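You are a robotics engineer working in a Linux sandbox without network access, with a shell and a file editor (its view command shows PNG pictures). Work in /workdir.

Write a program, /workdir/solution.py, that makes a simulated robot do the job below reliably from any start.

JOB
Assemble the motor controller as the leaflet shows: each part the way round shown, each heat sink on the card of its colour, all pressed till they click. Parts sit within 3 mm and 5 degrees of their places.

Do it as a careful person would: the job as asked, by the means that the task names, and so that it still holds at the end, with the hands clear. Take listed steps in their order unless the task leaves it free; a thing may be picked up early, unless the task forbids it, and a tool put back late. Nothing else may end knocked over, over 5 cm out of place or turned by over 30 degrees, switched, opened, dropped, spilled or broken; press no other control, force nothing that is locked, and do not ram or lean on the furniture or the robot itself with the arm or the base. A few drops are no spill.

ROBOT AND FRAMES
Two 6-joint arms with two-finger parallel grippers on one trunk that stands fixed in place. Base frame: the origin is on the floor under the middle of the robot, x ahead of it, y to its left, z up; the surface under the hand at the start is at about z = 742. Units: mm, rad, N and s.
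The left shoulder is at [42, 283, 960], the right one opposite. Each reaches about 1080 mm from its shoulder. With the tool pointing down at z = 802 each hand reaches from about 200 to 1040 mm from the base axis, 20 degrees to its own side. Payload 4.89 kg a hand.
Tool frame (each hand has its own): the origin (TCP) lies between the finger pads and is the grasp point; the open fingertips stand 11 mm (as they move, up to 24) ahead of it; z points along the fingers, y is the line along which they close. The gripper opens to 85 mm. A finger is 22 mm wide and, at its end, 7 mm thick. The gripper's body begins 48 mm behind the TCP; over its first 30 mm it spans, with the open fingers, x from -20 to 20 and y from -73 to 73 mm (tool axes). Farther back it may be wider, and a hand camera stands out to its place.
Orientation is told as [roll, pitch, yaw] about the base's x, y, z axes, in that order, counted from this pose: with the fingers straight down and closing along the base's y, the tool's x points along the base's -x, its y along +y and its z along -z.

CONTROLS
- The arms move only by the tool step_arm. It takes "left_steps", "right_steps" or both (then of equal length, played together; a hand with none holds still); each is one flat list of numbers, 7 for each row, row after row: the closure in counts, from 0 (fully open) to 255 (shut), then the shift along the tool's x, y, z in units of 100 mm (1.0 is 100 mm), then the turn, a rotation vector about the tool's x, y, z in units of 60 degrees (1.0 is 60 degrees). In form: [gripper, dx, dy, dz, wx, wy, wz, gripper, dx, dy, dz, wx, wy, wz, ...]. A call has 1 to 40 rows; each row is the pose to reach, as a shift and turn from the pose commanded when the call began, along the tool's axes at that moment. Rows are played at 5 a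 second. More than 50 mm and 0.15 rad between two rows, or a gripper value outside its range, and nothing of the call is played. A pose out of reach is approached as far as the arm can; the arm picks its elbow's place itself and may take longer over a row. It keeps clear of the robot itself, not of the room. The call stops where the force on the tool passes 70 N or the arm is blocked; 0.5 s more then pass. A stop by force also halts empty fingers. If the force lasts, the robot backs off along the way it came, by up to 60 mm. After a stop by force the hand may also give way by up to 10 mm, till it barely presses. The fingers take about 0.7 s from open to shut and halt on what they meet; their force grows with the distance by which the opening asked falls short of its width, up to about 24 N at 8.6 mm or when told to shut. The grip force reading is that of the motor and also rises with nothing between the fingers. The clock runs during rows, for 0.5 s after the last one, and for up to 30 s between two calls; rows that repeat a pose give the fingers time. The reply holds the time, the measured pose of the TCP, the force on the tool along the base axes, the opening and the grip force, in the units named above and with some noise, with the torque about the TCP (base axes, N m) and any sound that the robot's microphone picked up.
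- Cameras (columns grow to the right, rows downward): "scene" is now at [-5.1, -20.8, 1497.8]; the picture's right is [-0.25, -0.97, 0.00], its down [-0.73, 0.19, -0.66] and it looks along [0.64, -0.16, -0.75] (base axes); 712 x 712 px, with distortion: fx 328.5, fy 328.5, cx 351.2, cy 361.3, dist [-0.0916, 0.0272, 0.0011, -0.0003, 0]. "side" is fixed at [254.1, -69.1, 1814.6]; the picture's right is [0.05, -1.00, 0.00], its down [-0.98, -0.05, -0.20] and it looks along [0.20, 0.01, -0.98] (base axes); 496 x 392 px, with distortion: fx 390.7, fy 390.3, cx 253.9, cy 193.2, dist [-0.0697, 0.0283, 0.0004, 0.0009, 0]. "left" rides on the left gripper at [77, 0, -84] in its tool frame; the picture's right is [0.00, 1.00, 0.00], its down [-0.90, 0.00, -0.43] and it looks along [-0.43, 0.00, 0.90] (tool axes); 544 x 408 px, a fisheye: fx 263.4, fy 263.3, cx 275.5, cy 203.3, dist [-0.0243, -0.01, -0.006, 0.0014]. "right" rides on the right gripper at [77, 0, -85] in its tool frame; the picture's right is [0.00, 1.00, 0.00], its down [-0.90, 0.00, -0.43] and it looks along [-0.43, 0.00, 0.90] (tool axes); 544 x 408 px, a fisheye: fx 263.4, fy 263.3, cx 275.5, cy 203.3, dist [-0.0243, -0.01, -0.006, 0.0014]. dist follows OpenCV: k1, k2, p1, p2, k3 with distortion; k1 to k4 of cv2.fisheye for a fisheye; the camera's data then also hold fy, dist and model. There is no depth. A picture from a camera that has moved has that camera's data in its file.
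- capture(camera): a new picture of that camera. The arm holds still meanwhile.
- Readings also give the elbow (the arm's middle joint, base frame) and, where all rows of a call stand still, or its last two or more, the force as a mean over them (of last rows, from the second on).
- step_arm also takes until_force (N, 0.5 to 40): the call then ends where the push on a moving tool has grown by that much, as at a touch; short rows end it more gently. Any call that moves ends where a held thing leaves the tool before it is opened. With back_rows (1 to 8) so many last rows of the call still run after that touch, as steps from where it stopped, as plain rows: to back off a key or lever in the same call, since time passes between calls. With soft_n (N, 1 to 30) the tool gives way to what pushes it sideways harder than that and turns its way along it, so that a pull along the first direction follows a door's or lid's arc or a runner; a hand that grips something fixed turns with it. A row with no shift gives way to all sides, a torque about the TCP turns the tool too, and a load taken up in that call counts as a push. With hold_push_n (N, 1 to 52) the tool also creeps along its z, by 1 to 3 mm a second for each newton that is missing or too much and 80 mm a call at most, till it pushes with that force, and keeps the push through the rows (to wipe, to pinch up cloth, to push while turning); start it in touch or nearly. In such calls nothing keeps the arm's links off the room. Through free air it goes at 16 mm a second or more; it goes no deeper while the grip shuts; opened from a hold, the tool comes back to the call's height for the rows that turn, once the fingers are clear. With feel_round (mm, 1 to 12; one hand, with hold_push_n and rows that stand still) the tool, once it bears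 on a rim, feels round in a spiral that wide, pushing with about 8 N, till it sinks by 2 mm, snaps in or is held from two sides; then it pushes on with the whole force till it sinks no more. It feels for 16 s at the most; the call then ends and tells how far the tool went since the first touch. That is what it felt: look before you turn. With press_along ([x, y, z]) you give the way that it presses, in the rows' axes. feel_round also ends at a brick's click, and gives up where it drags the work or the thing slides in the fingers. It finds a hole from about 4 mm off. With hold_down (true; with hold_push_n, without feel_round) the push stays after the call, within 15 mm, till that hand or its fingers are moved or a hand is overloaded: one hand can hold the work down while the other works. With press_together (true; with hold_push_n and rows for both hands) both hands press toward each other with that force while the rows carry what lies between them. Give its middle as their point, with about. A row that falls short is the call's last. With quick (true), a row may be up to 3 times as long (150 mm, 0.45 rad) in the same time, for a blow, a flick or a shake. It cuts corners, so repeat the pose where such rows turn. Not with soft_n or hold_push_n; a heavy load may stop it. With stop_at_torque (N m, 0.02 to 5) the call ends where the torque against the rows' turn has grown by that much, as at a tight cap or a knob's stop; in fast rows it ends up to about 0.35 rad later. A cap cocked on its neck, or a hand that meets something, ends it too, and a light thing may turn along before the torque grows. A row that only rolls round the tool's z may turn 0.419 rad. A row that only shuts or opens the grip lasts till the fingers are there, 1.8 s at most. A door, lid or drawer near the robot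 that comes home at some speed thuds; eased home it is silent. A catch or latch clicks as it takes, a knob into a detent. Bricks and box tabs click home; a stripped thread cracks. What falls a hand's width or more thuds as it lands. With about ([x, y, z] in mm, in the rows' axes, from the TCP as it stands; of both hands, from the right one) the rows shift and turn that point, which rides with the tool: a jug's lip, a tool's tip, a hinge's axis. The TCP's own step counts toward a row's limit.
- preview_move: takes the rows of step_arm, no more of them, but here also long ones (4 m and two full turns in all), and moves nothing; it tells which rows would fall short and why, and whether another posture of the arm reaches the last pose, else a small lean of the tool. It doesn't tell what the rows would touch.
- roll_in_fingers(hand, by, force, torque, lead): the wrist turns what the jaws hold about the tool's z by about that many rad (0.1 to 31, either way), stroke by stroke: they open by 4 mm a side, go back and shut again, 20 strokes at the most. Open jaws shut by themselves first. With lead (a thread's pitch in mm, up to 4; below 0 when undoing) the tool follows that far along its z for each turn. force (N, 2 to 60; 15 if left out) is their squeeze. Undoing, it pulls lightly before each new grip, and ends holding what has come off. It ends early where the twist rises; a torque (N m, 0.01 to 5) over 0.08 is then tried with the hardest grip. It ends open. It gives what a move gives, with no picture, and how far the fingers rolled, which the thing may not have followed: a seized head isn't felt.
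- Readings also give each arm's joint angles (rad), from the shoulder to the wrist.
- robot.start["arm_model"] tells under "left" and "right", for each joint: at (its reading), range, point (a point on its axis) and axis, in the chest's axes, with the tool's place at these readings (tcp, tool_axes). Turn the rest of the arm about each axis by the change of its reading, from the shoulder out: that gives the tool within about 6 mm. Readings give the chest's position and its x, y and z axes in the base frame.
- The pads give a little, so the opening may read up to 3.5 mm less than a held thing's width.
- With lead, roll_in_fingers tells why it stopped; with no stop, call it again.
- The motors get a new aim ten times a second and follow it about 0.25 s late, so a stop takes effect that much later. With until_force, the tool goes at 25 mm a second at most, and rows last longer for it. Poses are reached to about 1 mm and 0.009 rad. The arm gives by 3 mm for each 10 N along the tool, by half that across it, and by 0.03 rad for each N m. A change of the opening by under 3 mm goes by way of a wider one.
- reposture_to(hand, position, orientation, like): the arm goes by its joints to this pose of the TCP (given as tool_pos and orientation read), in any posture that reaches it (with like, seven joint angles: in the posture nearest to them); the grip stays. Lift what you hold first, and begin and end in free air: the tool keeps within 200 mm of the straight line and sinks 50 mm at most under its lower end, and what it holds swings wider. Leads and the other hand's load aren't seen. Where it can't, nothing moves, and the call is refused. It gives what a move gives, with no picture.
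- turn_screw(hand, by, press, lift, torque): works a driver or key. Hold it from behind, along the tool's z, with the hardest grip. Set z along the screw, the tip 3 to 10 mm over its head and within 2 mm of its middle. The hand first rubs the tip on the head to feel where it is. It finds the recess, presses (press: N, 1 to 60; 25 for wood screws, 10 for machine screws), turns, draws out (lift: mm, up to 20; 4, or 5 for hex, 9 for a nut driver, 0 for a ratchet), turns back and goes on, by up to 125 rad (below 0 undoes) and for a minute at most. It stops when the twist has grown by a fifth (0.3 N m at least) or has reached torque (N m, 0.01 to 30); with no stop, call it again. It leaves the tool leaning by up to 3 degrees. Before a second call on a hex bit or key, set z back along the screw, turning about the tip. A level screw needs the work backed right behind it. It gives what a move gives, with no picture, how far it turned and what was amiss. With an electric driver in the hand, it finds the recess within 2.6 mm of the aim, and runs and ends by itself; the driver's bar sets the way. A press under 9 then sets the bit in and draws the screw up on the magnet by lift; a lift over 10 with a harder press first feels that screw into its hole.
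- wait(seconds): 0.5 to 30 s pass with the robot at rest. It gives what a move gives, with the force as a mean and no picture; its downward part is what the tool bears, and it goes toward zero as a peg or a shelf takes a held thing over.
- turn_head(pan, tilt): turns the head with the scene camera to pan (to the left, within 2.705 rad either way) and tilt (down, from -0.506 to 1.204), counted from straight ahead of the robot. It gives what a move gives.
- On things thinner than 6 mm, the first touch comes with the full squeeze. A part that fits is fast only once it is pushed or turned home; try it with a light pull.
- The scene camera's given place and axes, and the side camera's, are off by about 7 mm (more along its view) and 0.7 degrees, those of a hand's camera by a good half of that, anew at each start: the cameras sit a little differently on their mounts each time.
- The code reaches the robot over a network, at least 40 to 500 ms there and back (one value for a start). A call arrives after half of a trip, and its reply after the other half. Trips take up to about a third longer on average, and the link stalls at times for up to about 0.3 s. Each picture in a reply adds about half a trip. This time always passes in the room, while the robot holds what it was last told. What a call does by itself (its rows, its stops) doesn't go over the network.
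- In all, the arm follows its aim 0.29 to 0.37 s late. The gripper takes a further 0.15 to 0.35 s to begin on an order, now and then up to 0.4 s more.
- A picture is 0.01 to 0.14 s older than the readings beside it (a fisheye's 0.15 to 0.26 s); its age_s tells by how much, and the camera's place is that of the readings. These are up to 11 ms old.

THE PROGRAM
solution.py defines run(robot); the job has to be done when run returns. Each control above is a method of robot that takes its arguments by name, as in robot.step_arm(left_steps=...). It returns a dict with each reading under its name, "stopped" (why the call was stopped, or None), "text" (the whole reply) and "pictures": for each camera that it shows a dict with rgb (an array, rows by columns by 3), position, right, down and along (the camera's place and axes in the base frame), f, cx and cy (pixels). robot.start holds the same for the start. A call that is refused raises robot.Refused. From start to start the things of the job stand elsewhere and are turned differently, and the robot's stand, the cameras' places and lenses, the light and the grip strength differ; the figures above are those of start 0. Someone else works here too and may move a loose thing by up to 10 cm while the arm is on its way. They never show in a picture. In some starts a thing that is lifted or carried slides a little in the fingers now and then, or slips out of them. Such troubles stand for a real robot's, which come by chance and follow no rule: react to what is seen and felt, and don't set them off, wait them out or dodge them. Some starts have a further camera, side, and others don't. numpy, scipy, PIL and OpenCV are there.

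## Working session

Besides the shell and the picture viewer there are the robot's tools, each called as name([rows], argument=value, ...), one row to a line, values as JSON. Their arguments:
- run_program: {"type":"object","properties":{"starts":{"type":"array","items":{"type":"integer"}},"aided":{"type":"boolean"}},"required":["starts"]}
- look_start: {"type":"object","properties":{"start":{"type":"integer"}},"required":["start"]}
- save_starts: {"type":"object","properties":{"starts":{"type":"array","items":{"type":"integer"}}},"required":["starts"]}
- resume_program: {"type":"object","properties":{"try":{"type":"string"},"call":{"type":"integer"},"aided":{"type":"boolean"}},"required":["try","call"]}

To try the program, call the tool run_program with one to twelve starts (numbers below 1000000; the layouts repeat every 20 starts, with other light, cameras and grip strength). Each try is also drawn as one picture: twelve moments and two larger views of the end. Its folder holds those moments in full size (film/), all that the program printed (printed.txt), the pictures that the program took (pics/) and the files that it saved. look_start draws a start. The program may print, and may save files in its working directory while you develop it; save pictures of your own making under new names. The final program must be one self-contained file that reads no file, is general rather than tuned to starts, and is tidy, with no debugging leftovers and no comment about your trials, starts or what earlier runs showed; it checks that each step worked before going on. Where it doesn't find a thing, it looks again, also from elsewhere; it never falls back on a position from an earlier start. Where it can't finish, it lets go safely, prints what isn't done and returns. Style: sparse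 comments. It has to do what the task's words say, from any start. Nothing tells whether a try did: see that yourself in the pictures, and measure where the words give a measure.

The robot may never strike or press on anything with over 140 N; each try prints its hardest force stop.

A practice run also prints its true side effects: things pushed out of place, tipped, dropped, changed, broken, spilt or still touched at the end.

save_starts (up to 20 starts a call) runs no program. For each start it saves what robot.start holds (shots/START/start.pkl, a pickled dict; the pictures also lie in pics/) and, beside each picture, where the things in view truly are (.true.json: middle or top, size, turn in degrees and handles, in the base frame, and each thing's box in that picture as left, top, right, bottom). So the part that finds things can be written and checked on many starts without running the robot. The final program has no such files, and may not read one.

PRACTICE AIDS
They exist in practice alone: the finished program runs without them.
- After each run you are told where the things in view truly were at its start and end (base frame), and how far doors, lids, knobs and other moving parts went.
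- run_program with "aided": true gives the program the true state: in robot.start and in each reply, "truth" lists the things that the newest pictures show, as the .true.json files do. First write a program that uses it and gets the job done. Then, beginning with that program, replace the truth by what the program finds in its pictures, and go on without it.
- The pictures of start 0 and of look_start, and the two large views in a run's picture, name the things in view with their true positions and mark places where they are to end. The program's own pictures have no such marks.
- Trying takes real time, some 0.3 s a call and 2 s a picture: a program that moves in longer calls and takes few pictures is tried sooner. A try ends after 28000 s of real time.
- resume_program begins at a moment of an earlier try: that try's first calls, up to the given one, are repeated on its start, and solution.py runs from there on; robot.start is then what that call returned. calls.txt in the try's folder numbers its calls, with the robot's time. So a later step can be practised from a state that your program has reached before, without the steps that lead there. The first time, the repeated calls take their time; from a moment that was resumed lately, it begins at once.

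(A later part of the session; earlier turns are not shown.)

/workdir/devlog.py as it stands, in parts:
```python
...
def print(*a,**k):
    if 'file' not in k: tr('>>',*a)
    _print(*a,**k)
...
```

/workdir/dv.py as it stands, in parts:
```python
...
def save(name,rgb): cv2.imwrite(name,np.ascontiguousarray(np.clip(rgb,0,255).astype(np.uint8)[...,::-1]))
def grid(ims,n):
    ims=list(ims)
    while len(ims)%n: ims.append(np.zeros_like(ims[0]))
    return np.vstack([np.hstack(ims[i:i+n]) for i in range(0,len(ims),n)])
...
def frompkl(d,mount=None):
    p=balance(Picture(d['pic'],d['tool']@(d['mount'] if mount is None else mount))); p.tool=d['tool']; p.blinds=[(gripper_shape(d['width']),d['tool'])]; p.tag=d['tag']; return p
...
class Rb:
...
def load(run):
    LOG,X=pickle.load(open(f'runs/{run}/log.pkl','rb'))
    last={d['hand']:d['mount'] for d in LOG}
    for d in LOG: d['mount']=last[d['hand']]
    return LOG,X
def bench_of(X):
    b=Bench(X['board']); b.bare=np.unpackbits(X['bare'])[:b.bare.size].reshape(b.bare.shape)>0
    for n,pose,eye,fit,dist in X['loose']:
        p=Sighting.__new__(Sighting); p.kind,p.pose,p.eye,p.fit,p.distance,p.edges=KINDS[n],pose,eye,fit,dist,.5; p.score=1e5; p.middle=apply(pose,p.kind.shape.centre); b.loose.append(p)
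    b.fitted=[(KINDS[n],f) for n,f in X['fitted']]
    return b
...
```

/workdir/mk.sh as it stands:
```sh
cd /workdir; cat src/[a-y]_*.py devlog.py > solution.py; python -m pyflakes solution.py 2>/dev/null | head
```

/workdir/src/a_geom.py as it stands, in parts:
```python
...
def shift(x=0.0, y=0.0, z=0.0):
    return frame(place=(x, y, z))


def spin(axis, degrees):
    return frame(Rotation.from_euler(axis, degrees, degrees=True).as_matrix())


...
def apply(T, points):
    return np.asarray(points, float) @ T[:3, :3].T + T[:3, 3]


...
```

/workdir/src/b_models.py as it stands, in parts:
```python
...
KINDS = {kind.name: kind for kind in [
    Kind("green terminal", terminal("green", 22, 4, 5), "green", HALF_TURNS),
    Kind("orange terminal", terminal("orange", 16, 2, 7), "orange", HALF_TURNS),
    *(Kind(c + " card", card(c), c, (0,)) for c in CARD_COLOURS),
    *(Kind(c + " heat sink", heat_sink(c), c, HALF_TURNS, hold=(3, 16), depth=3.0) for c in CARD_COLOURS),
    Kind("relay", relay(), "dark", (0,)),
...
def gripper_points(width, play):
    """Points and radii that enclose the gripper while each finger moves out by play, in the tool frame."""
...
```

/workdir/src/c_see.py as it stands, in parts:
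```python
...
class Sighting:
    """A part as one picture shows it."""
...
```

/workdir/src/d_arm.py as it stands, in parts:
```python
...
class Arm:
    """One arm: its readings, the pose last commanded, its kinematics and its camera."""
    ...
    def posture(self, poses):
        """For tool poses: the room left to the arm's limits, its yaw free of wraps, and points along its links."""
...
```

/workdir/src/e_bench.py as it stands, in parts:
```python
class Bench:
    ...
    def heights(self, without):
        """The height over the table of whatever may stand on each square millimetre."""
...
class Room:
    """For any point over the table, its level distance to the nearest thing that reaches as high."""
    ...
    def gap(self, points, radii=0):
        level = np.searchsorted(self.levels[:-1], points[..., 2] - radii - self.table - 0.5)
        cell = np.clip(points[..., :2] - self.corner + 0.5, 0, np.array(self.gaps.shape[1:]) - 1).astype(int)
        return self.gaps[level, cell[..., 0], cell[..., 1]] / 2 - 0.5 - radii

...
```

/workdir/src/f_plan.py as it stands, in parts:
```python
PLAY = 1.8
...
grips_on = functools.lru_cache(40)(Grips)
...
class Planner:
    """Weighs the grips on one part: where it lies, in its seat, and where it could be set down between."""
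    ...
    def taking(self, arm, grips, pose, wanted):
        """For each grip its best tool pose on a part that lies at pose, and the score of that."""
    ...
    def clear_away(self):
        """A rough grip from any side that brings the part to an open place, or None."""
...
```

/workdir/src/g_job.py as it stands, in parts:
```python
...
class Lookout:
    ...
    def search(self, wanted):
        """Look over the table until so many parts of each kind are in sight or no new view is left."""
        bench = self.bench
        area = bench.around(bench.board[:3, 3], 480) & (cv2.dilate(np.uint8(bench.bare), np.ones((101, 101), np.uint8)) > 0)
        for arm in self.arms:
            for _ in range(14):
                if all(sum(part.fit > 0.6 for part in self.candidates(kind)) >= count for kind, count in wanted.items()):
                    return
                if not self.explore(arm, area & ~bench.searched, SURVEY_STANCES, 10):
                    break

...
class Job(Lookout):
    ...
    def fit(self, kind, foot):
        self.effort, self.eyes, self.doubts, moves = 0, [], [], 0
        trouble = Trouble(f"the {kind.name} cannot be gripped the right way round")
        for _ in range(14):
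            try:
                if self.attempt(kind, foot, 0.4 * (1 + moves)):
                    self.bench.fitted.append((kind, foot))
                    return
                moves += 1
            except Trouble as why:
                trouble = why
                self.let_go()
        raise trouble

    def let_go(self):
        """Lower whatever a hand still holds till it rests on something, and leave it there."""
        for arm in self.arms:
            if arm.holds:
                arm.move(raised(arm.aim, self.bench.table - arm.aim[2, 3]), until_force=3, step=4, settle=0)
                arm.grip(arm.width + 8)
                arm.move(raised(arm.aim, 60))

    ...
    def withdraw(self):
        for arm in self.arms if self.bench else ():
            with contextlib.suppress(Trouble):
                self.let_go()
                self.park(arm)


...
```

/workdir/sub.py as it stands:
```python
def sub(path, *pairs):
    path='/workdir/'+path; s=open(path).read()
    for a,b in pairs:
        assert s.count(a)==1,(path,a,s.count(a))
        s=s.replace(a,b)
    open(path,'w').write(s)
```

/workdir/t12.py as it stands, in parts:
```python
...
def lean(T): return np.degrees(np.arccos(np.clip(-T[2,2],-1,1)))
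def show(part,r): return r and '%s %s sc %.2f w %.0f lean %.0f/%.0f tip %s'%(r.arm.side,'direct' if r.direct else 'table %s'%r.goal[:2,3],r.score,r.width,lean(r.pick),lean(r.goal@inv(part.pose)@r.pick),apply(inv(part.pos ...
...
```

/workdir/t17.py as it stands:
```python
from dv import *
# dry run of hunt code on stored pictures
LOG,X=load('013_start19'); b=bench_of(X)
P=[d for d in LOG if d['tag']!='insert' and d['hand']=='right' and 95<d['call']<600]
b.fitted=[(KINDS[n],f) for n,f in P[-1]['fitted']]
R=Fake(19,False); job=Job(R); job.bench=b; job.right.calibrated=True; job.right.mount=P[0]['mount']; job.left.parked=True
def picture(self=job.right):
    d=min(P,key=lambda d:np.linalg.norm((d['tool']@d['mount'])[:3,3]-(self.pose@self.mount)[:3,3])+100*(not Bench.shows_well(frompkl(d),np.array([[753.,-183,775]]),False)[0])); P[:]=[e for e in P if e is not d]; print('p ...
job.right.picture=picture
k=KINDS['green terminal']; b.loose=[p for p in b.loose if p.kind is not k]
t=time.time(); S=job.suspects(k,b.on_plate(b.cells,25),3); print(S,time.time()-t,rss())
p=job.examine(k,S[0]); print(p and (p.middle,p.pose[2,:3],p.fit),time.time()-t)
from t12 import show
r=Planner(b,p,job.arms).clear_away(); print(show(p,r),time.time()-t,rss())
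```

```bash
cd /workdir; cat > ed.py <<'E'
from sub import sub
sub('src/g_job.py',
("""        for _ in range(14):
            try:
                if self.attempt""","""        for tries in range(1, 15):
            try:
                if self.attempt"""),
("""                trouble = why
                self.let_go()
""","""                trouble = why
                self.let_go()
                if tries % 4 == 0:
                    self.withdraw()
"""))
E
python ed.py; sh mk.sh; python t17.py 2>&1 | tail -4
```

```text
pic 356 [ 758.34 -196.8   865.39]
pic 223 [ 735.96 -170.14  865.39]
(array([ 752.65, -183.4 ,  773.4 ]), array([ 0.43, -0.9 , -0.07]), np.float64(0.48139154857563926)) 46.42186450958252
right table [495.5  -38.95] sc 2.03 w 23 lean 26/0 tip [-0.   -0.   10.55] 49.176743507385254 473
```

run_program(starts=[15,16,17,18,20,22,30,33], aided=true)

```text
start 15: the program ran to its end; ended at 1010 s after 432 calls; force stops 0; side effects: none; picture: runs/020_start15/film.png
truly, at the start (base frame, mm): red driver card middle [803.0, 137.0, 750.0], turned 112.0 degrees; red heat sink middle [446.0, -142.0, 750.0], turned 5.0 degrees; purple driver card middle [679.0, 6.0, 750.0], turned 146.0 degrees; purple heat sink middle [575.0, -4.0, 750.0], turned 67.0 degrees; blue driver card middle [547.0, 79.0, 750.0], turned -152.0 degrees; blue heat sink middle [734.0, 82.0, 750.0], turned 63.0 degrees; green terminal block middle [614.0, -381.0, 752.0], turned 57.0 degrees; green terminal block middle [652.0, -447.0, 752.0], turned -6.0 degrees; green terminal block middle [537.0, -161.0, 752.0], turned 40.0 degrees; orange terminal block middle [713.0, -447.0, 752.0], turned -95.0 degrees; black relay middle [571.0, -110.0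, 756.0], turned -163.0 degrees; black relay middle [834.0, -180.0, 756.0], turned 4.0 degrees; black relay middle [639.0, -545.0, 756.0], turned 25.0 degrees; red blade fuse middle [710.0, -332.0, 748.0], turned -2.0 degrees; yellow blade fuse middle [802.0, -512.0, 744.0], turned -143.0 degrees; processor module middle [898.0, 67.0, 749.0], turned -134.0 degrees
truly, at the end (base frame, mm): red driver card middle [677.0, -110.0, 773.0], turned -90.0 degrees; red heat sink middle [677.0, -110.0, 784.0], turned 90.0 degrees; purple driver card middle [677.0, -158.0, 773.0], turned -90.0 degrees; purple heat sink middle [677.0, -158.0, 784.0], turned 90.0 degrees; blue driver card middle [677.0, -206.0, 772.0], turned -89.0 degrees; blue heat sink middle [677.0, -206.0, 784.0], turned 91.0 degrees; green terminal block middle [723.0, -110.0, 775.0], turned 90.0 degrees; green terminal block middle [723.0, -158.0, 775.0], turned -91.0 degrees; green terminal block middle [723.0, -206.0, 775.0], turned 90.0 degrees; orange terminal block middle [723.0, -276.0, 775.0], turned -90.0 degrees; black relay middle [613.0, -254.0, 779.0], turned -90.0 degrees; black relay middle [649.0, -254.0, 779.0], turned -90.0 degrees; black relay middle [685.0, -254.0, 779.0], turned -90.0 degrees; red blade fuse middle [685.0, -298.0, 775.0], turned 90.0 degrees; yellow blade fuse middle [653.0, -297.0, 775.0], turned -90.0 degrees; processor module middle [615.0, -111.0, 773.0], turned -90.0 degrees

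start 16: the program ran to its end; ended at 845 s after 428 calls; force stops 0; side effects: none; picture: runs/020_start16/film.png
truly, at the start (base frame, mm): red driver card middle [710.0, -88.0, 750.0], turned -166.0 degrees; red heat sink middle [768.0, -75.0, 750.0], turned 131.0 degrees; purple driver card middle [805.0, 117.0, 750.0], turned -99.0 degrees; purple heat sink middle [477.0, -67.0, 750.0], turned 104.0 degrees; blue driver card middle [403.0, -119.0, 750.0], turned -72.0 degrees; blue heat sink middle [523.0, -3.0, 750.0], turned -106.0 degrees; green terminal block middle [488.0, -273.0, 752.0], turned -20.0 degrees; green terminal block middle [764.0, -218.0, 752.0], turned 132.0 degrees; green terminal block middle [443.0, -440.0, 752.0], turned -158.0 degrees; orange terminal block middle [684.0, -375.0, 752.0], turned 77.0 degrees; black relay middle [693.0, -446.0, 756.0], turned 124.0 degrees; black relay middle [704.0, -582.0, 756.0], turned -79.0 degrees; black relay middle [485.0, -128.0, 756.0], turned -162.0 degrees; red blade fuse middle [756.0, -552.0, 744.0], turned 130.0 degrees; yellow blade fuse middle [793.0, -185.0, 744.0], turned -161.0 degrees; processor module middle [653.0, 2.0, 749.0], turned -1.0 degrees
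truly, at the end (base frame, mm): red driver card middle [627.0, -110.0, 773.0], turned -90.0 degrees; red heat sink middle [627.0, -110.0, 784.0], turned 90.0 degrees; purple driver card middle [627.0, -158.0, 772.0], turned -90.0 degrees; purple heat sink middle [627.0, -158.0, 784.0], turned 90.0 degrees; blue driver card middle [627.0, -206.0, 772.0], turned -90.0 degrees; blue heat sink middle [627.0, -206.0, 784.0], turned -90.0 degrees; green terminal block middle [673.0, -158.0, 775.0], turned -90.0 degrees; green terminal block middle [673.0, -110.0, 775.0], turned 89.0 degrees; green terminal block middle [673.0, -206.0, 775.0], turned -90.0 degrees; orange terminal block middle [673.0, -276.0, 775.0], turned 90.0 degrees; black relay middle [599.0, -254.0, 779.0], turned -90.0 degrees; black relay middle [635.0, -253.0, 779.0], turned -90.0 degrees; black relay middle [563.0, -254.0, 779.0], turned -90.0 degrees; red blade fuse middle [635.0, -297.0, 776.0], turned 90.0 degrees; yellow blade fuse middle [603.0, -298.0, 776.0], turned 90.0 degrees; processor module middle [565.0, -111.0, 775.0], turned -90.0 degrees
TROUBLE the fingers missed the orange terminal

start 17: the program ran to its end; ended at 1334 s after 578 calls; force stops 0; side effects: none; picture: runs/020_start17/film.png
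truly, at the start (base frame, mm): red driver card middle [785.0, -183.0, 750.0], turned -84.0 degrees; red heat sink middle [470.0, 138.0, 750.0], turned -170.0 degrees; purple driver card middle [369.0, -109.0, 750.0], turned -129.0 degrees; purple heat sink middle [752.0, 42.0, 750.0], turned -2.0 degrees; blue driver card middle [579.0, 148.0, 750.0], turned -105.0 degrees; blue heat sink middle [680.0, 134.0, 750.0], turned -94.0 degrees; green terminal block middle [652.0, -378.0, 752.0], turned 67.0 degrees; green terminal block middle [729.0, 0.0, 752.0], turned -84.0 degrees; green terminal block middle [672.0, -289.0, 752.0], turned -160.0 degrees; orange terminal block middle [854.0, -392.0, 752.0], turned -117.0 degrees; black relay middle [704.0, -330.0, 756.0], turned 48.0 degrees; black relay middle [708.0, -138.0, 756.0], turned 115.0 degrees; black relay middle [440.0, -206.0, 756.0], turned 145.0 degrees; red blade fuse middle [569.0, -325.0, 744.0], turned 122.0 degrees; yellow blade fuse middle [771.0, -24.0, 744.0], turned 14.0 degrees; processor module middle [441.0, -42.0, 749.0], turned -70.0 degrees
truly, at the end (base frame, mm): red driver card middle [627.0, -60.0, 772.0], turned -90.0 degrees; red heat sink middle [627.0, -60.0, 784.0], turned -90.0 degrees; purple driver card middle [627.0, -108.0, 772.0], turned -90.0 degrees; purple heat sink middle [627.0, -108.0, 784.0], turned -90.0 degrees; blue driver card middle [627.0, -156.0, 773.0], turned -90.0 degrees; blue heat sink middle [627.0, -156.0, 784.0], turned -90.0 degrees; green terminal block middle [673.0, -108.0, 775.0], turned 90.0 degrees; green terminal block middle [673.0, -156.0, 775.0], turned -90.0 degrees; green terminal block middle [673.0, -60.0, 775.0], turned -90.0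 degrees; orange terminal block middle [673.0, -226.0, 775.0], turned -90.0 degrees; black relay middle [599.0, -204.0, 779.0], turned -91.0 degrees; black relay middle [563.0, -204.0, 779.0], turned -90.0 degrees; black relay middle [635.0, -204.0, 779.0], turned -90.0 degrees; red blade fuse middle [635.0, -247.0, 776.0], turned 90.0 degrees; yellow blade fuse middle [603.0, -248.0, 776.0], turned 90.0 degrees; processor module middle [441.0, -42.0, 749.0], turned -70.0 degrees
TROUBLE the fingers missed the orange terminal
TROUBLE stopped on the way: stopped in row 7 (right hand): the held thing left the tool; the commanded pose 
TROUBLE the relay is not where it was seen
TROUBLE stopped on the way: stopped in row 20 (right hand): the held thing left the tool; the commanded pose
Stopped: stopped on the way: stopped in row 20 (right hand): the held thing left the tool; the commanded pose is now the measured one. Not fitted: display, processor, knob, knob.

start 18: the program ran to its end; ended at 918 s after 426 calls; force stops 0; side effects: none; picture: runs/020_start18/film.png
truly, at the start (base frame, mm): red driver card middle [771.0, 161.0, 750.0], turned 75.0 degrees; red heat sink middle [664.0, 33.0, 750.0], turned 50.0 degrees; purple driver card middle [486.0, -37.0, 750.0], turned -160.0 degrees; purple heat sink middle [710.0, 99.0, 750.0], turned -85.0 degrees; blue driver card middle [520.0, -261.0, 750.0], turned -16.0 degrees; blue heat sink middle [730.0, 17.0, 750.0], turned -124.0 degrees; green terminal block middle [629.0, -346.0, 752.0], turned -108.0 degrees; green terminal block middle [880.0, -504.0, 752.0], turned -51.0 degrees; green terminal block middle [673.0, -382.0, 752.0], turned 36.0 degrees; orange terminal block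 middle [497.0, -104.0, 752.0], turned 115.0 degrees; black relay middle [577.0, -370.0, 756.0], turned -2.0 degrees; black relay middle [678.0, -340.0, 756.0], turned 160.0 degrees; black relay middle [790.0, -496.0, 756.0], turned 7.0 degrees; red blade fuse middle [396.0, -295.0, 744.0], turned 156.0 degrees; yellow blade fuse middle [786.0, -275.0, 744.0], turned 131.0 degrees; processor module middle [576.0, 63.0, 749.0], turned -124.0 degrees
truly, at the end (base frame, mm): red driver card middle [677.0, -60.0, 772.0], turned -90.0 degrees; red heat sink middle [677.0, -60.0, 784.0], turned 90.0 degrees; purple driver card middle [677.0, -108.0, 773.0], turned -90.0 degrees; purple heat sink middle [677.0, -108.0, 784.0], turned -90.0 degrees; blue driver card middle [677.0, -156.0, 772.0], turned -89.0 degrees; blue heat sink middle [677.0, -156.0, 784.0], turned -90.0 degrees; green terminal block middle [723.0, -108.0, 775.0], turned -90.0 degrees; green terminal block middle [723.0, -156.0, 775.0], turned -90.0 degrees; green terminal block middle [723.0, -60.0, 775.0], turned 90.0 degrees; orange terminal block middle [723.0, -226.0, 775.0], turned 90.0 degrees; black relay middle [686.0, -204.0, 779.0], turned -90.0 degrees; black relay middle [613.0, -204.0, 779.0], turned -90.0 degrees; black relay middle [649.0, -204.0, 779.0], turned -90.0 degrees; red blade fuse middle [685.0, -248.0, 776.0], turned 90.0 degrees; yellow blade fuse middle [653.0, -248.0, 776.0], turned 90.0 degrees; processor module middle [615.0, -61.0, 774.0], turned -90.0 degrees

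start 20: the program ran to its end; ended at 974 s after 447 calls; force stops 0; side effects: none; picture: runs/020_start20/film.png
truly, at the start (base frame, mm): red driver card middle [466.0, 174.0, 750.0], turned 159.0 degrees; red heat sink middle [421.0, -173.0, 750.0], turned -33.0 degrees; purple driver card middle [744.0, 144.0, 750.0], turned -69.0 degrees; purple heat sink middle [641.0, 131.0, 750.0], turned 22.0 degrees; blue driver card middle [377.0, -42.0, 750.0], turned -62.0 degrees; blue heat sink middle [745.0, -42.0, 750.0], turned 82.0 degrees; green terminal block middle [445.0, -81.0, 752.0], turned 51.0 degrees; green terminal block middle [666.0, -59.0, 752.0], turned -160.0 degrees; green terminal block middle [710.0, -100.0, 752.0], turned 30.0 degrees; orange terminal block middle [558.0, -371.0, 752.0], turned 103.0 degrees; black relay middle [727.0, -447.0, 756.0], turned -72.0 degrees; black relay middle [447.0, -243.0, 756.0], turned -28.0 degrees; black relay middle [684.0, -222.0, 756.0], turned -63.0 degrees; red blade fuse middle [720.0, -167.0, 744.0], turned 115.0 degrees; yellow blade fuse middle [582.0, 105.0, 744.0], turned 123.0 degrees; processor module middle [475.0, 100.0, 749.0], turned -152.0 degrees
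truly, at the end (base frame, mm): red driver card middle [577.0, -60.0, 772.0], turned -90.0 degrees; red heat sink middle [577.0, -60.0, 784.0], turned -90.0 degrees; purple driver card middle [577.0, -108.0, 772.0], turned -90.0 degrees; purple heat sink middle [577.0, -108.0, 784.0], turned 90.0 degrees; blue driver card middle [577.0, -156.0, 772.0], turned -90.0 degrees; blue heat sink middle [577.0, -156.0, 784.0], turned 90.0 degrees; green terminal block middle [623.0, -108.0, 775.0], turned 90.0 degrees; green terminal block middle [623.0, -156.0, 775.0], turned -90.0 degrees; green terminal block middle [623.0, -60.0, 775.0], turned 90.0 degrees; orange terminal block middle [623.0, -226.0, 775.0], turned 90.0 degrees; black relay middle [513.0, -204.0, 779.0], turned -90.0 degrees; black relay middle [549.0, -204.0, 779.0], turned -90.0 degrees; black relay middle [585.0, -204.0, 779.0], turned -90.0 degrees; red blade fuse middle [585.0, -248.0, 775.0], turned 90.0 degrees; yellow blade fuse middle [553.0, -248.0, 775.0], turned 90.0 degrees; processor module middle [515.0, -61.0, 774.0], turned -90.0 degrees
TROUBLE the fingers missed the orange terminal
TROUBLE the yellow fuse is not where it was seen
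TROUBLE the yellow fuse is not where it was seen

start 22: the program ran to its end; ended at 1614 s after 535 calls; force stops 0; side effects: none; picture: runs/020_start22/film.png
truly, at the start (base frame, mm): red driver card middle [535.0, -128.0, 750.0], turned -165.0 degrees; red heat sink middle [454.0, 64.0, 750.0], turned -61.0 degrees; purple driver card middle [755.0, 201.0, 750.0], turned 129.0 degrees; purple heat sink middle [635.0, 49.0, 750.0], turned -99.0 degrees; blue driver card middle [682.0, 112.0, 750.0], turned 61.0 degrees; blue heat sink middle [684.0, 29.0, 750.0], turned -145.0 degrees; green terminal block middle [509.0, -62.0, 752.0], turned -130.0 degrees; green terminal block middle [434.0, -194.0, 752.0], turned 0.0 degrees; green terminal block middle [735.0, -396.0, 752.0], turned -98.0 degrees; orange terminal block middle [561.0, -452.0, 752.0], turned 160.0 degrees; black relay middle [401.0, -365.0, 756.0], turned -1.0 degrees; black relay middle [796.0, -234.0, 756.0], turned -17.0 degrees; black relay middle [898.0, -398.0, 756.0], turned -49.0 degrees; red blade fuse middle [885.0, -473.0, 744.0], turned -54.0 degrees; yellow blade fuse middle [662.0, -285.0, 746.0], turned -4.0 degrees; processor module middle [560.0, 188.0, 749.0], turned 164.0 degrees
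truly, at the end (base frame, mm): red driver card middle [677.0, -60.0, 772.0], turned -90.0 degrees; red heat sink middle [677.0, -60.0, 784.0], turned -90.0 degrees; purple driver card middle [677.0, -108.0, 772.0], turned -90.0 degrees; purple heat sink middle [677.0, -108.0, 784.0], turned -90.0 degrees; blue driver card middle [677.0, -156.0, 772.0], turned -90.0 degrees; blue heat sink middle [677.0, -156.0, 784.0], turned -90.0 degrees; green terminal block middle [723.0, -108.0, 775.0], turned -90.0 degrees; green terminal block middle [723.0, -60.0, 775.0], turned -90.0 degrees; green terminal block middle [723.0, -156.0, 775.0], turned -91.0 degrees; orange terminal block middle [723.0, -226.0, 775.0], turned 90.0 degrees; black relay middle [649.0, -204.0, 779.0], turned -90.0 degrees; black relay middle [685.0, -204.0, 779.0], turned -90.0 degrees; black relay middle [613.0, -204.0, 779.0], turned -90.0 degrees; red blade fuse middle [893.0, -481.0, 744.0], turned -55.0 degrees; yellow blade fuse middle [662.0, -285.0, 746.0], turned -4.0 degrees; processor module middle [560.0, 188.0, 749.0], turned 164.0 degrees
TROUBLE the fingers missed the green terminal
TROUBLE the fingers missed the red fuse
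TROUBLE no room to grip the red fuse
TROUBLE no room to grip the red fuse
TROUBLE no room to grip the red fuse
TROUBLE no room to grip the red fuse
TROUBLE no room to grip the red fuse
TROUBLE no room to grip the red fuse
TROUBLE no room to grip the red fuse
TROUBLE no room to grip the red fuse
TROUBLE no room to grip the red fuse
TROUBLE no room to grip the red fuse
TROUBLE no red fuse is in sight
TROUBLE no red fuse is in sight
TROUBLE no red fuse is in sight
Stopped: no red fuse is in sight. Not fitted: red fuse, yellow fuse, display, processor, knob, knob.

start 30: the program ran to its end; ended at 948 s after 407 calls; force stops 0; side effects: none; picture: runs/020_start30/film.png
truly, at the start (base frame, mm): red driver card middle [714.0, -179.0, 750.0], turned 19.0 degrees; red heat sink middle [558.0, 75.0, 750.0], turned -57.0 degrees; purple driver card middle [486.0, 108.0, 750.0], turned -78.0 degrees; purple heat sink middle [729.0, 99.0, 750.0], turned -80.0 degrees; blue driver card middle [729.0, 19.0, 750.0], turned -104.0 degrees; blue heat sink middle [620.0, 46.0, 750.0], turned -166.0 degrees; green terminal block middle [500.0, -326.0, 752.0], turned -111.0 degrees; green terminal block middle [453.0, -225.0, 752.0], turned -109.0 degrees; green terminal block middle [775.0, -452.0, 752.0], turned -123.0 degrees; orange terminal block middle [382.0, -70.0, 752.0], turned 177.0 degrees; black relay middle [644.0, -328.0, 756.0], turned -146.0 degrees; black relay middle [568.0, -350.0, 756.0], turned -6.0 degrees; black relay middle [399.0, -258.0, 756.0], turned -118.0 degrees; red blade fuse middle [716.0, -59.0, 744.0], turned 121.0 degrees; yellow blade fuse middle [764.0, -401.0, 744.0], turned -71.0 degrees; processor module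 middle [662.0, 161.0, 749.0], turned -21.0 degrees
truly, at the end (base frame, mm): red driver card middle [577.0, -60.0, 773.0], turned -90.0 degrees; red heat sink middle [577.0, -60.0, 784.0], turned -90.0 degrees; purple driver card middle [577.0, -108.0, 772.0], turned -90.0 degrees; purple heat sink middle [577.0, -108.0, 784.0], turned -90.0 degrees; blue driver card middle [577.0, -156.0, 772.0], turned -90.0 degrees; blue heat sink middle [577.0, -156.0, 784.0], turned -89.0 degrees; green terminal block middle [623.0, -60.0, 775.0], turned -90.0 degrees; green terminal block middle [623.0, -156.0, 775.0], turned -90.0 degrees; green terminal block middle [623.0, -108.0, 775.0], turned -90.0 degrees; orange terminal block middle [623.0, -226.0, 775.0], turned 90.0 degrees; black relay middle [549.0, -204.0, 779.0], turned -90.0 degrees; black relay middle [513.0, -204.0, 779.0], turned -90.0 degrees; black relay middle [585.0, -204.0, 779.0], turned -90.0 degrees; red blade fuse middle [585.0, -248.0, 776.0], turned 90.0 degrees; yellow blade fuse middle [553.0, -248.0, 775.0], turned 90.0 degrees; processor module middle [515.0, -61.0, 773.0], turned -91.0 degrees

start 33: the program ran to its end; ended at 879 s after 421 calls; force stops 0; side effects: none; picture: runs/020_start33/film.png
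truly, at the start (base frame, mm): red driver card middle [340.0, -11.0, 750.0], turned -69.0 degrees; red heat sink middle [664.0, 76.0, 750.0], turned 1.0 degrees; purple driver card middle [488.0, -243.0, 750.0], turned -166.0 degrees; purple heat sink middle [507.0, -13.0, 750.0], turned 81.0 degrees; blue driver card middle [780.0, 134.0, 750.0], turned -137.0 degrees; blue heat sink middle [705.0, 29.0, 750.0], turned -125.0 degrees; green terminal block middle [544.0, -407.0, 752.0], turned 89.0 degrees; green terminal block middle [750.0, -99.0, 752.0], turned -82.0 degrees; green terminal block middle [754.0, -535.0, 752.0], turned -54.0 degrees; orange terminal block middle [381.0, -253.0, 752.0], turned -177.0 degrees; black relay middle [492.0, -107.0, 756.0], turned 111.0 degrees; black relay middle [672.0, -389.0, 756.0], turned 137.0 degrees; black relay middle [429.0, -277.0, 756.0], turned 151.0 degrees; red blade fuse middle [694.0, -338.0, 746.0], turned 178.0 degrees; yellow blade fuse middle [735.0, -211.0, 744.0], turned 22.0 degrees; processor module middle [628.0, 149.0, 749.0], turned 8.0 degrees
truly, at the end (base frame, mm): red driver card middle [627.0, -110.0, 772.0], turned -89.0 degrees; red heat sink middle [627.0, -110.0, 784.0], turned 90.0 degrees; purple driver card middle [627.0, -158.0, 772.0], turned -90.0 degrees; purple heat sink middle [627.0, -157.0, 784.0], turned 90.0 degrees; blue driver card middle [627.0, -206.0, 772.0], turned -90.0 degrees; blue heat sink middle [627.0, -206.0, 784.0], turned 90.0 degrees; green terminal block middle [673.0, -158.0, 775.0], turned 90.0 degrees; green terminal block middle [673.0, -206.0, 775.0], turned -90.0 degrees; green terminal block middle [673.0, -110.0, 775.0], turned -90.0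 degrees; orange terminal block middle [673.0, -276.0, 775.0], turned -90.0 degrees; black relay middle [599.0, -254.0, 779.0], turned -90.0 degrees; black relay middle [563.0, -254.0, 779.0], turned -91.0 degrees; black relay middle [635.0, -254.0, 779.0], turned -90.0 degrees; red blade fuse middle [635.0, -298.0, 776.0], turned 90.0 degrees; yellow blade fuse middle [603.0, -298.0, 776.0], turned 90.0 degrees; processor module middle [565.0, -111.0, 775.0], turned -91.0 degrees
TROUBLE the fingers missed the green terminal
```

```bash
cd /workdir; grep -c SHORT runs/020_*/trace.txt; grep -h SHORT runs/020_*/trace.txt | cut -c1-200 | head; echo; awk '/===== display/,0' runs/020_start17/trace.txt | grep -v reach | cut -c1-190 | head -30; echo; awk '/===== red fuse/,0' runs/020_start22/trace.txt | cut -c1-190 | head -32
```

```text
runs/020_start15/trace.txt:1
runs/020_start16/trace.txt:0
runs/020_start17/trace.txt:0
runs/020_start18/trace.txt:0
runs/020_start20/trace.txt:0
runs/020_start22/trace.txt:0
runs/020_start30/trace.txt:0
runs/020_start33/trace.txt:0
 742 #303   SHORT right [ 428.8 -146.2  825.2] row 1 (row 1: the arm would meet the robot's body; short by 9.0 mm and 0.0 rad)

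 798 #347 ===== display (-34, -49, 0.5) cpu 207 448
 798 #347 plan [832.6 175.1 747.7] fit 1.00 e 0.94 d 236 up 1.00 yaw 99 right direct sc 1.17 w 28 lean 22/22 tip [ 0.  -4.7  5.7]
 802 #349 pic 50 approach right  
 802 #349 plan [832.5 175.  747.7] fit 0.92 e 0.63 d 189 up 1.00 yaw 99 right direct sc 1.17 w 28 lean 23/22 tip [ 0.  -4.7  5.7]
 813 #354    unti=5 [828.6 174.8 769.7] F [-0.2 -0.2  0.1] w 40.9   
 815 #355   picked w 27.9
 821 #357     [655.3 -21.7 833.4] F [ 0.5 -0.3  0.5] w 0.0  the held thing left the tool 
 821 #357 >> TROUBLE stopped on the way: stopped in row 20 (right hand): the held thing left the tool; the commanded pose
 824 #359 pic 51 look_about right  
 824 #359 clear_away right sc 2.53 w 30 lean 0 tilt 0 at [715.8 -46.8 773.2] to [ 445.5 -149.5] up [-0.  0. -1.]
 824 #359 plan [715.8 -46.8 747.7] fit 0.92 e 0.73 d 214 up -1.00 yaw -156 right table [ 445.5 -149.5] sc 2.53 w 30 lean 0/0 tip [ 0. -0.  4.]
 835 #361 pic 52 approach right  
 835 #361 clear_away right sc 2.49 w 30 lean 0 tilt 0 at [715.1 -45.9 773.2] to [ 445.5 -149.5] up [-0.  0. -1.]
 835 #361 plan [715.1 -45.9 747.7] fit 0.94 e 0.81 d 199 up -1.00 yaw -157 right table [ 445.5 -149.5] sc 2.49 w 30 lean 0/0 tip [ 0. -0.  4.]
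 854 #367    unti=5 [714.7 -45.6 773.5] F [-0.3 -1.1 -0.8] w 38.9   
 856 #368   picked w 25.9
 864 #372    unti=2 [ 446.4 -150.7  773.5] F [0.8 0.  0.4] w 25.9  touch 
 869 #376 pic 53 look_about right  
 869 #376 clear_away right sc 2.80 w 30 lean 0 tilt 0 at [ 443.6 -152.3  768.2] to [ 445.5 -149.5] up [-0.  0. -1.]
 869 #376 plan [ 443.6 -152.3  747.7] fit 1.00 e 0.96 d 190 up -1.00 yaw -178 right table [ 445.5 -149.5] sc 2.80 w 30 lean 0/0 tip [0. 0. 9.]
 878 #378 pic 54 approach right  
 878 #378 clear_away right sc 2.80 w 30 lean 0 tilt 0 at [ 444.5 -151.7  768.2] to [ 445.5 -149.5] up [-0.  0. -1.]
 878 #378 plan [ 444.6 -151.7  747.8] fit 1.00 e 0.96 d 195 up -1.00 yaw -178 right table [ 445.5 -149.5] sc 2.80 w 30 lean 0/0 tip [-0.  0.  9.]
 894 #382    unti=5 [ 444.5 -151.1  768.4] F [0.5 0.3 0.3] w 42.6   
 896 #383   picked w 28.0
 902 #387    unti=2 [ 445.7 -148.4  768.4] F [ 0.2  0.5 -0.2] w 28.0  touch 
 909 #392 pic 55 look_about right  
 909 #392 clear_away right sc 2.80 w 30 lean 0 tilt 0 at [ 445.5 -149.1  768.2] to [ 445.5 -149.5] up [-0.  0. -1.]
 909 #392 plan [ 445.5 -149.1  747.7] fit 1.00 e 0.94 d 190 up -1.00 yaw 180 right table [ 445.5 -149.5] sc 2.80 w 30 lean 0/0 tip [ 0. -0.  9.]
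 917 #394 pic 56 approach right  

 605 #277 ===== red fuse (98, 20, 2.6) cpu 119 362
 605 #277 clear_away right sc 1.44 w 26 lean 16 tilt 18 at [ 886.  -472.6  768.5] to [495.5 -40. ] up [0.  1.  0.1]
 605 #277 plan [ 885.  -473.7  744. ] fit 0.94 e 0.50 d 241 up 0.05 yaw -55 right table [495.5 -40. ] sc 1.44 w 26 lean 16/16 tip [ 5.5  1.6 11.3]
 617 #280 pic 36 approach right  
 617 #280 clear_away right sc 1.54 w 26 lean 18 tilt 18 at [ 889.9 -467.   767.6] to [495.5 -40. ] up [0.  1.  0.1]
 617 #280 plan [ 885.  -472.9  744. ] fit 0.94 e 0.70 d 184 up 0.06 yaw -54 right table [495.5 -40. ] sc 1.54 w 26 lean 18/18 tip [-0.1  1.   9.3]
 635 #284   reach [ 889.9 -467.   803.6] err [-0.4  0.4  0.1] [ 0.2 -0.1 -0. ]
 638 #285    unti=5 [ 891.5 -468.7  768. ] F [-0.6  0.3  0.6] w 30.6  touch 
 646 #291 pic 37 look_about right  
 646 #291 >> TROUBLE the fingers missed the red fuse
 646 #291 clear_away None
 646 #291 plan [ 892.8 -481.5  744. ] fit 1.00 e 0.82 d 198 up 0.05 yaw -55 None
 659 #293 pic 38 <genexpr> right  
 659 #293 >> TROUBLE no room to grip the red fuse
 659 #293 clear_away None
 659 #293 plan [ 893.3 -481.5  744. ] fit 0.95 e 0.63 d 207 up 0.05 yaw -54 None
 671 #295 pic 39 <genexpr> right  
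 671 #295 >> TROUBLE no room to grip the red fuse
 671 #295 clear_away None
 671 #295 plan [ 894.  -480.8  744. ] fit 0.94 e 0.50 d 274 up 0.05 yaw -54 None
 682 #297 pic 40 <genexpr> right  
 682 #297 >> TROUBLE no room to grip the red fuse
 691 #298 clear_away None
 691 #298 plan [ 893.3 -481.5  744. ] fit 0.94 e 0.50 d 266 up 0.05 yaw -55 None
 704 #300 pic 41 <genexpr> right  
 704 #300 >> TROUBLE no room to grip the red fuse
 709 #302 pic 42 search right  
 715 #304 pic 43 search right  
 719 #306 pic 44 search right  
 723 #308 pic 45 search right  
 727 #310 pic 46 search right  
 732 #312 pic 47 search right  
```

```bash
cd /workdir; cat > t28.py <<'E'
from dv import *
LOG,X=load('020_start22'); b=bench_of(X); k=KINDS['red fuse']
rb=Rb(2); arm=Arm(rb,'right',[]); arm.calibrated=True
ims=[frompkl(LOG[i]).rgb for i in (36,37,38)]
p=Sighting.__new__(Sighting); p.kind=k; p.pose=shift(893,-481,742.1)@spin('z',-55)@k.rests[0]; p.eye=LOG[37]['tool'][:3,3]+[0,0,80]; p.fit=.9; p.middle=apply(p.pose,k.shape.centre)
b.loose=[q for q in b.loose if q.kind is not k]
H=b.heights(p); c=(p.middle[:2]-b.corner).astype(int)
print('walls back x',np.flatnonzero((H>=2000).all(1))[0]+b.corner[0],'side y',np.flatnonzero((H>=2000).all(0))[-1]+b.corner[1])
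V=cv2.applyColorMap(np.uint8(np.clip(np.sqrt(H)*14,0,255)),cv2.COLORMAP_JET)[...,::-1].copy(); cv2.circle(V,(int(c[1]),int(c[0])),6,(255,255,255),-1)
V=V[c[0]-260:c[0]+148,max(c[1]-200,0):max(c[1]-200,0)+544][::-1,::-1]; V=cv2.resize(np.ascontiguousarray(V),(544,408))
save('v.png',grid(ims+[np.float32(V)],2))
room=Room(b,p)
for axis in (0,2):
  for tilt in ((0,0),(18,0),(-18,0),(0,18),(0,-18)):
    g=grips_on(k,axis,tilt); P=p.pose@g.poses; lean=np.degrees(np.arccos(np.clip(-P[:,2,2],-1,1))); P=P[lean<72]
    r,_,L=arm.posture(P); lk=room.gap(L,arm.girth).min(1); pts,rad=gripper_points(g.width,PLAY)
    gp=np.array([room.gap(apply(T,pts),rad).min() for T in P])
    print(axis,tilt,len(P),'reach',(r>1).sum(),'links',(lk>1).sum(),'hand',(gp>1).sum(),'r&l',((r>1)&(lk>1)).sum(),'r&h',((r>1)&(gp>1)).sum(),'best link',lk[(r>1)&(gp>1)].max(initial=-99))
E
python t28.py
```

```text
walls back x 1100.0 side y -595.0
0 (0, 0) 2416 reach 1630 links 0 hand 81 r&l 0 r&h 68 best link -19.5
0 (18, 0) 2182 reach 1434 links 6 hand 40 r&l 6 r&h 40 best link -6.5
0 (-18, 0) 2182 reach 1274 links 0 hand 49 r&l 0 r&h 42 best link -39.5
0 (0, 18) 2182 reach 1470 links 378 hand 0 r&l 378 r&h 0 best link -99.0
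0 (0, -18) 2182 reach 1174 links 0 hand 0 r&l 0 r&h 0 best link -99.0
2 (0, 0) 1468 reach 980 links 340 hand 13 r&l 340 r&h 13 best link 41.0
2 (18, 0) 1468 reach 1142 links 290 hand 0 r&l 290 r&h 0 best link -99.0
2 (-18, 0) 1468 reach 678 links 288 hand 0 r&l 288 r&h 0 best link -99.0
2 (0, 18) 1468 reach 1142 links 356 hand 11 r&l 356 r&h 11 best link -0.5
2 (0, -18) 1468 reach 924 links 326 hand 12 r&l 326 r&h 12 best link -18.5
```

View /workdir/v.png

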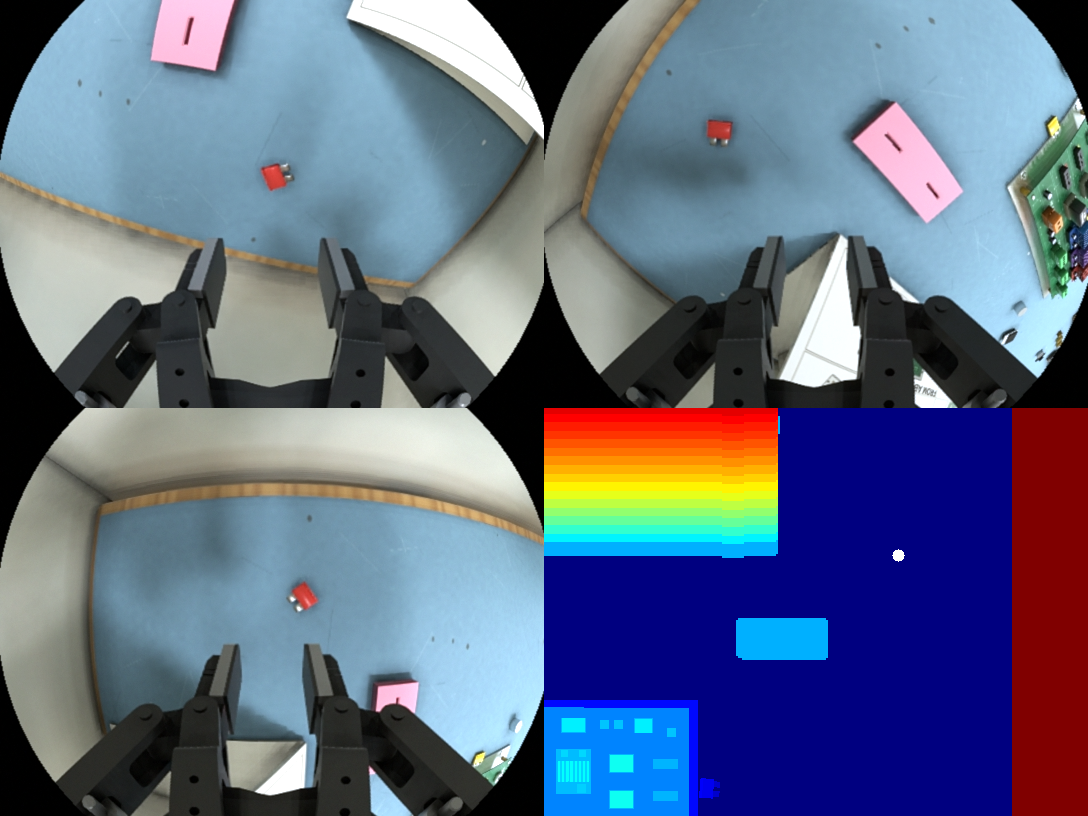

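```bash
cd /workdir; cat >> t28.py <<'E'
from t12 import show
pl=Planner(b,p,[arm]); r=pl.clear_away(); print(r and show(p,r))
g=grips_on(k,2,(0,0)); picks,sc=pl.taking(arm,g,p.pose,g.merit); print(np.isfinite(sc).sum(),sc.max())
P=p.pose@g.poses; lean=np.degrees(np.arccos(np.clip(-P[:,2,2],-1,1))); P=P[lean<72]; lean=lean[lean<72]
r,_,L=arm.posture(P); lk=room.gap(L,arm.girth).min(1); gp=np.array([room.gap(apply(T,pts),rad).min() for T in P]); ok=(r>1)&(gp>1)
print(np.c_[lean,r,lk,gp,P[:,2,3]][ok], g.width)
E
python t28.py | tail -18; cat t12.py | head -20
```

```text
1 -0.15762245112297862
[[  3.15  66.09 -49.5   29.5  768.25]
 [  3.15  64.09 -51.5   26.5  769.24]
 [  3.15  64.21 -51.5   26.5  768.25]
 [  3.15  62.31 -52.5   24.5  768.25]
 [ 15.32 102.46  -5.5   44.5  768.2 ]
 [ 15.32 102.01  -7.5   46.5  768.98]
 [ 45.09  92.17  41.    16.5  766.14]
 [ 15.32  19.74 -52.5    8.5  768.98]
 [ 15.32  17.88 -52.5    6.5  768.2 ]
 [  3.15  62.31 -52.5   59.5  768.25]
 [  3.15  64.09 -51.5   61.5  769.24]
 [  3.15  64.21 -51.5   61.5  768.25]
 [  3.15  66.09 -49.5   60.   768.25]
 [ 15.32  17.88 -52.5   34.5  768.2 ]
 [ 15.32  19.74 -52.5   37.5  768.98]
 [ 15.32 103.26  -7.5   46.5  768.98]
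 [ 15.32 105.01  -5.5   44.5  768.2 ]] 21.0
from dv import *
def lean(T): return np.degrees(np.arccos(np.clip(-T[2,2],-1,1)))
def show(part,r): return r and '%s %s sc %.2f w %.0f lean %.0f/%.0f tip %s'%(r.arm.side,'direct' if r.direct else 'table %s'%r.goal[:2,3],r.score,r.width,lean(r.pick),lean(r.goal@inv(part.pose)@r.pick),apply(inv(part.pose)@r.pick,[0,0,fingertip(r.width)]))
if __name__=='__main__':
  LOG,X=load('012_start1'); del LOG
  b=bench_of(X); R=Rb(1); arms=[Arm(R,s,[]) for s in ('right','left')]; arms[0].calibrated=True; arms[1].parked=True
  part=[p for p in b.loose if p.kind.name=='processor'][0]
  b.fitted=[(KINDS[n],f) for n,f in STEPS[:16]]
  t=time.time(); print(show(part,Planner(b,part,STEPS[16][1],arms).choose(.4)),time.time()-t,rss())
  for i,(n,f) in enumerate(STEPS):
    b.fitted=[(KINDS[n],f) for n,f in STEPS[:i]]; k=KINDS[n]
    part.kind=k; part.pose=shift(480,-40,b.table)@spin('z',30)@k.rests[0]; part.middle=apply(part.pose,k.shape.centre); part.eye=part.middle+200*UP
    t=time.time(); print(n,k.top,show(part,Planner(b,part,f,arms).choose(.4)),'%.1f'%(time.time()-t),rss())
```

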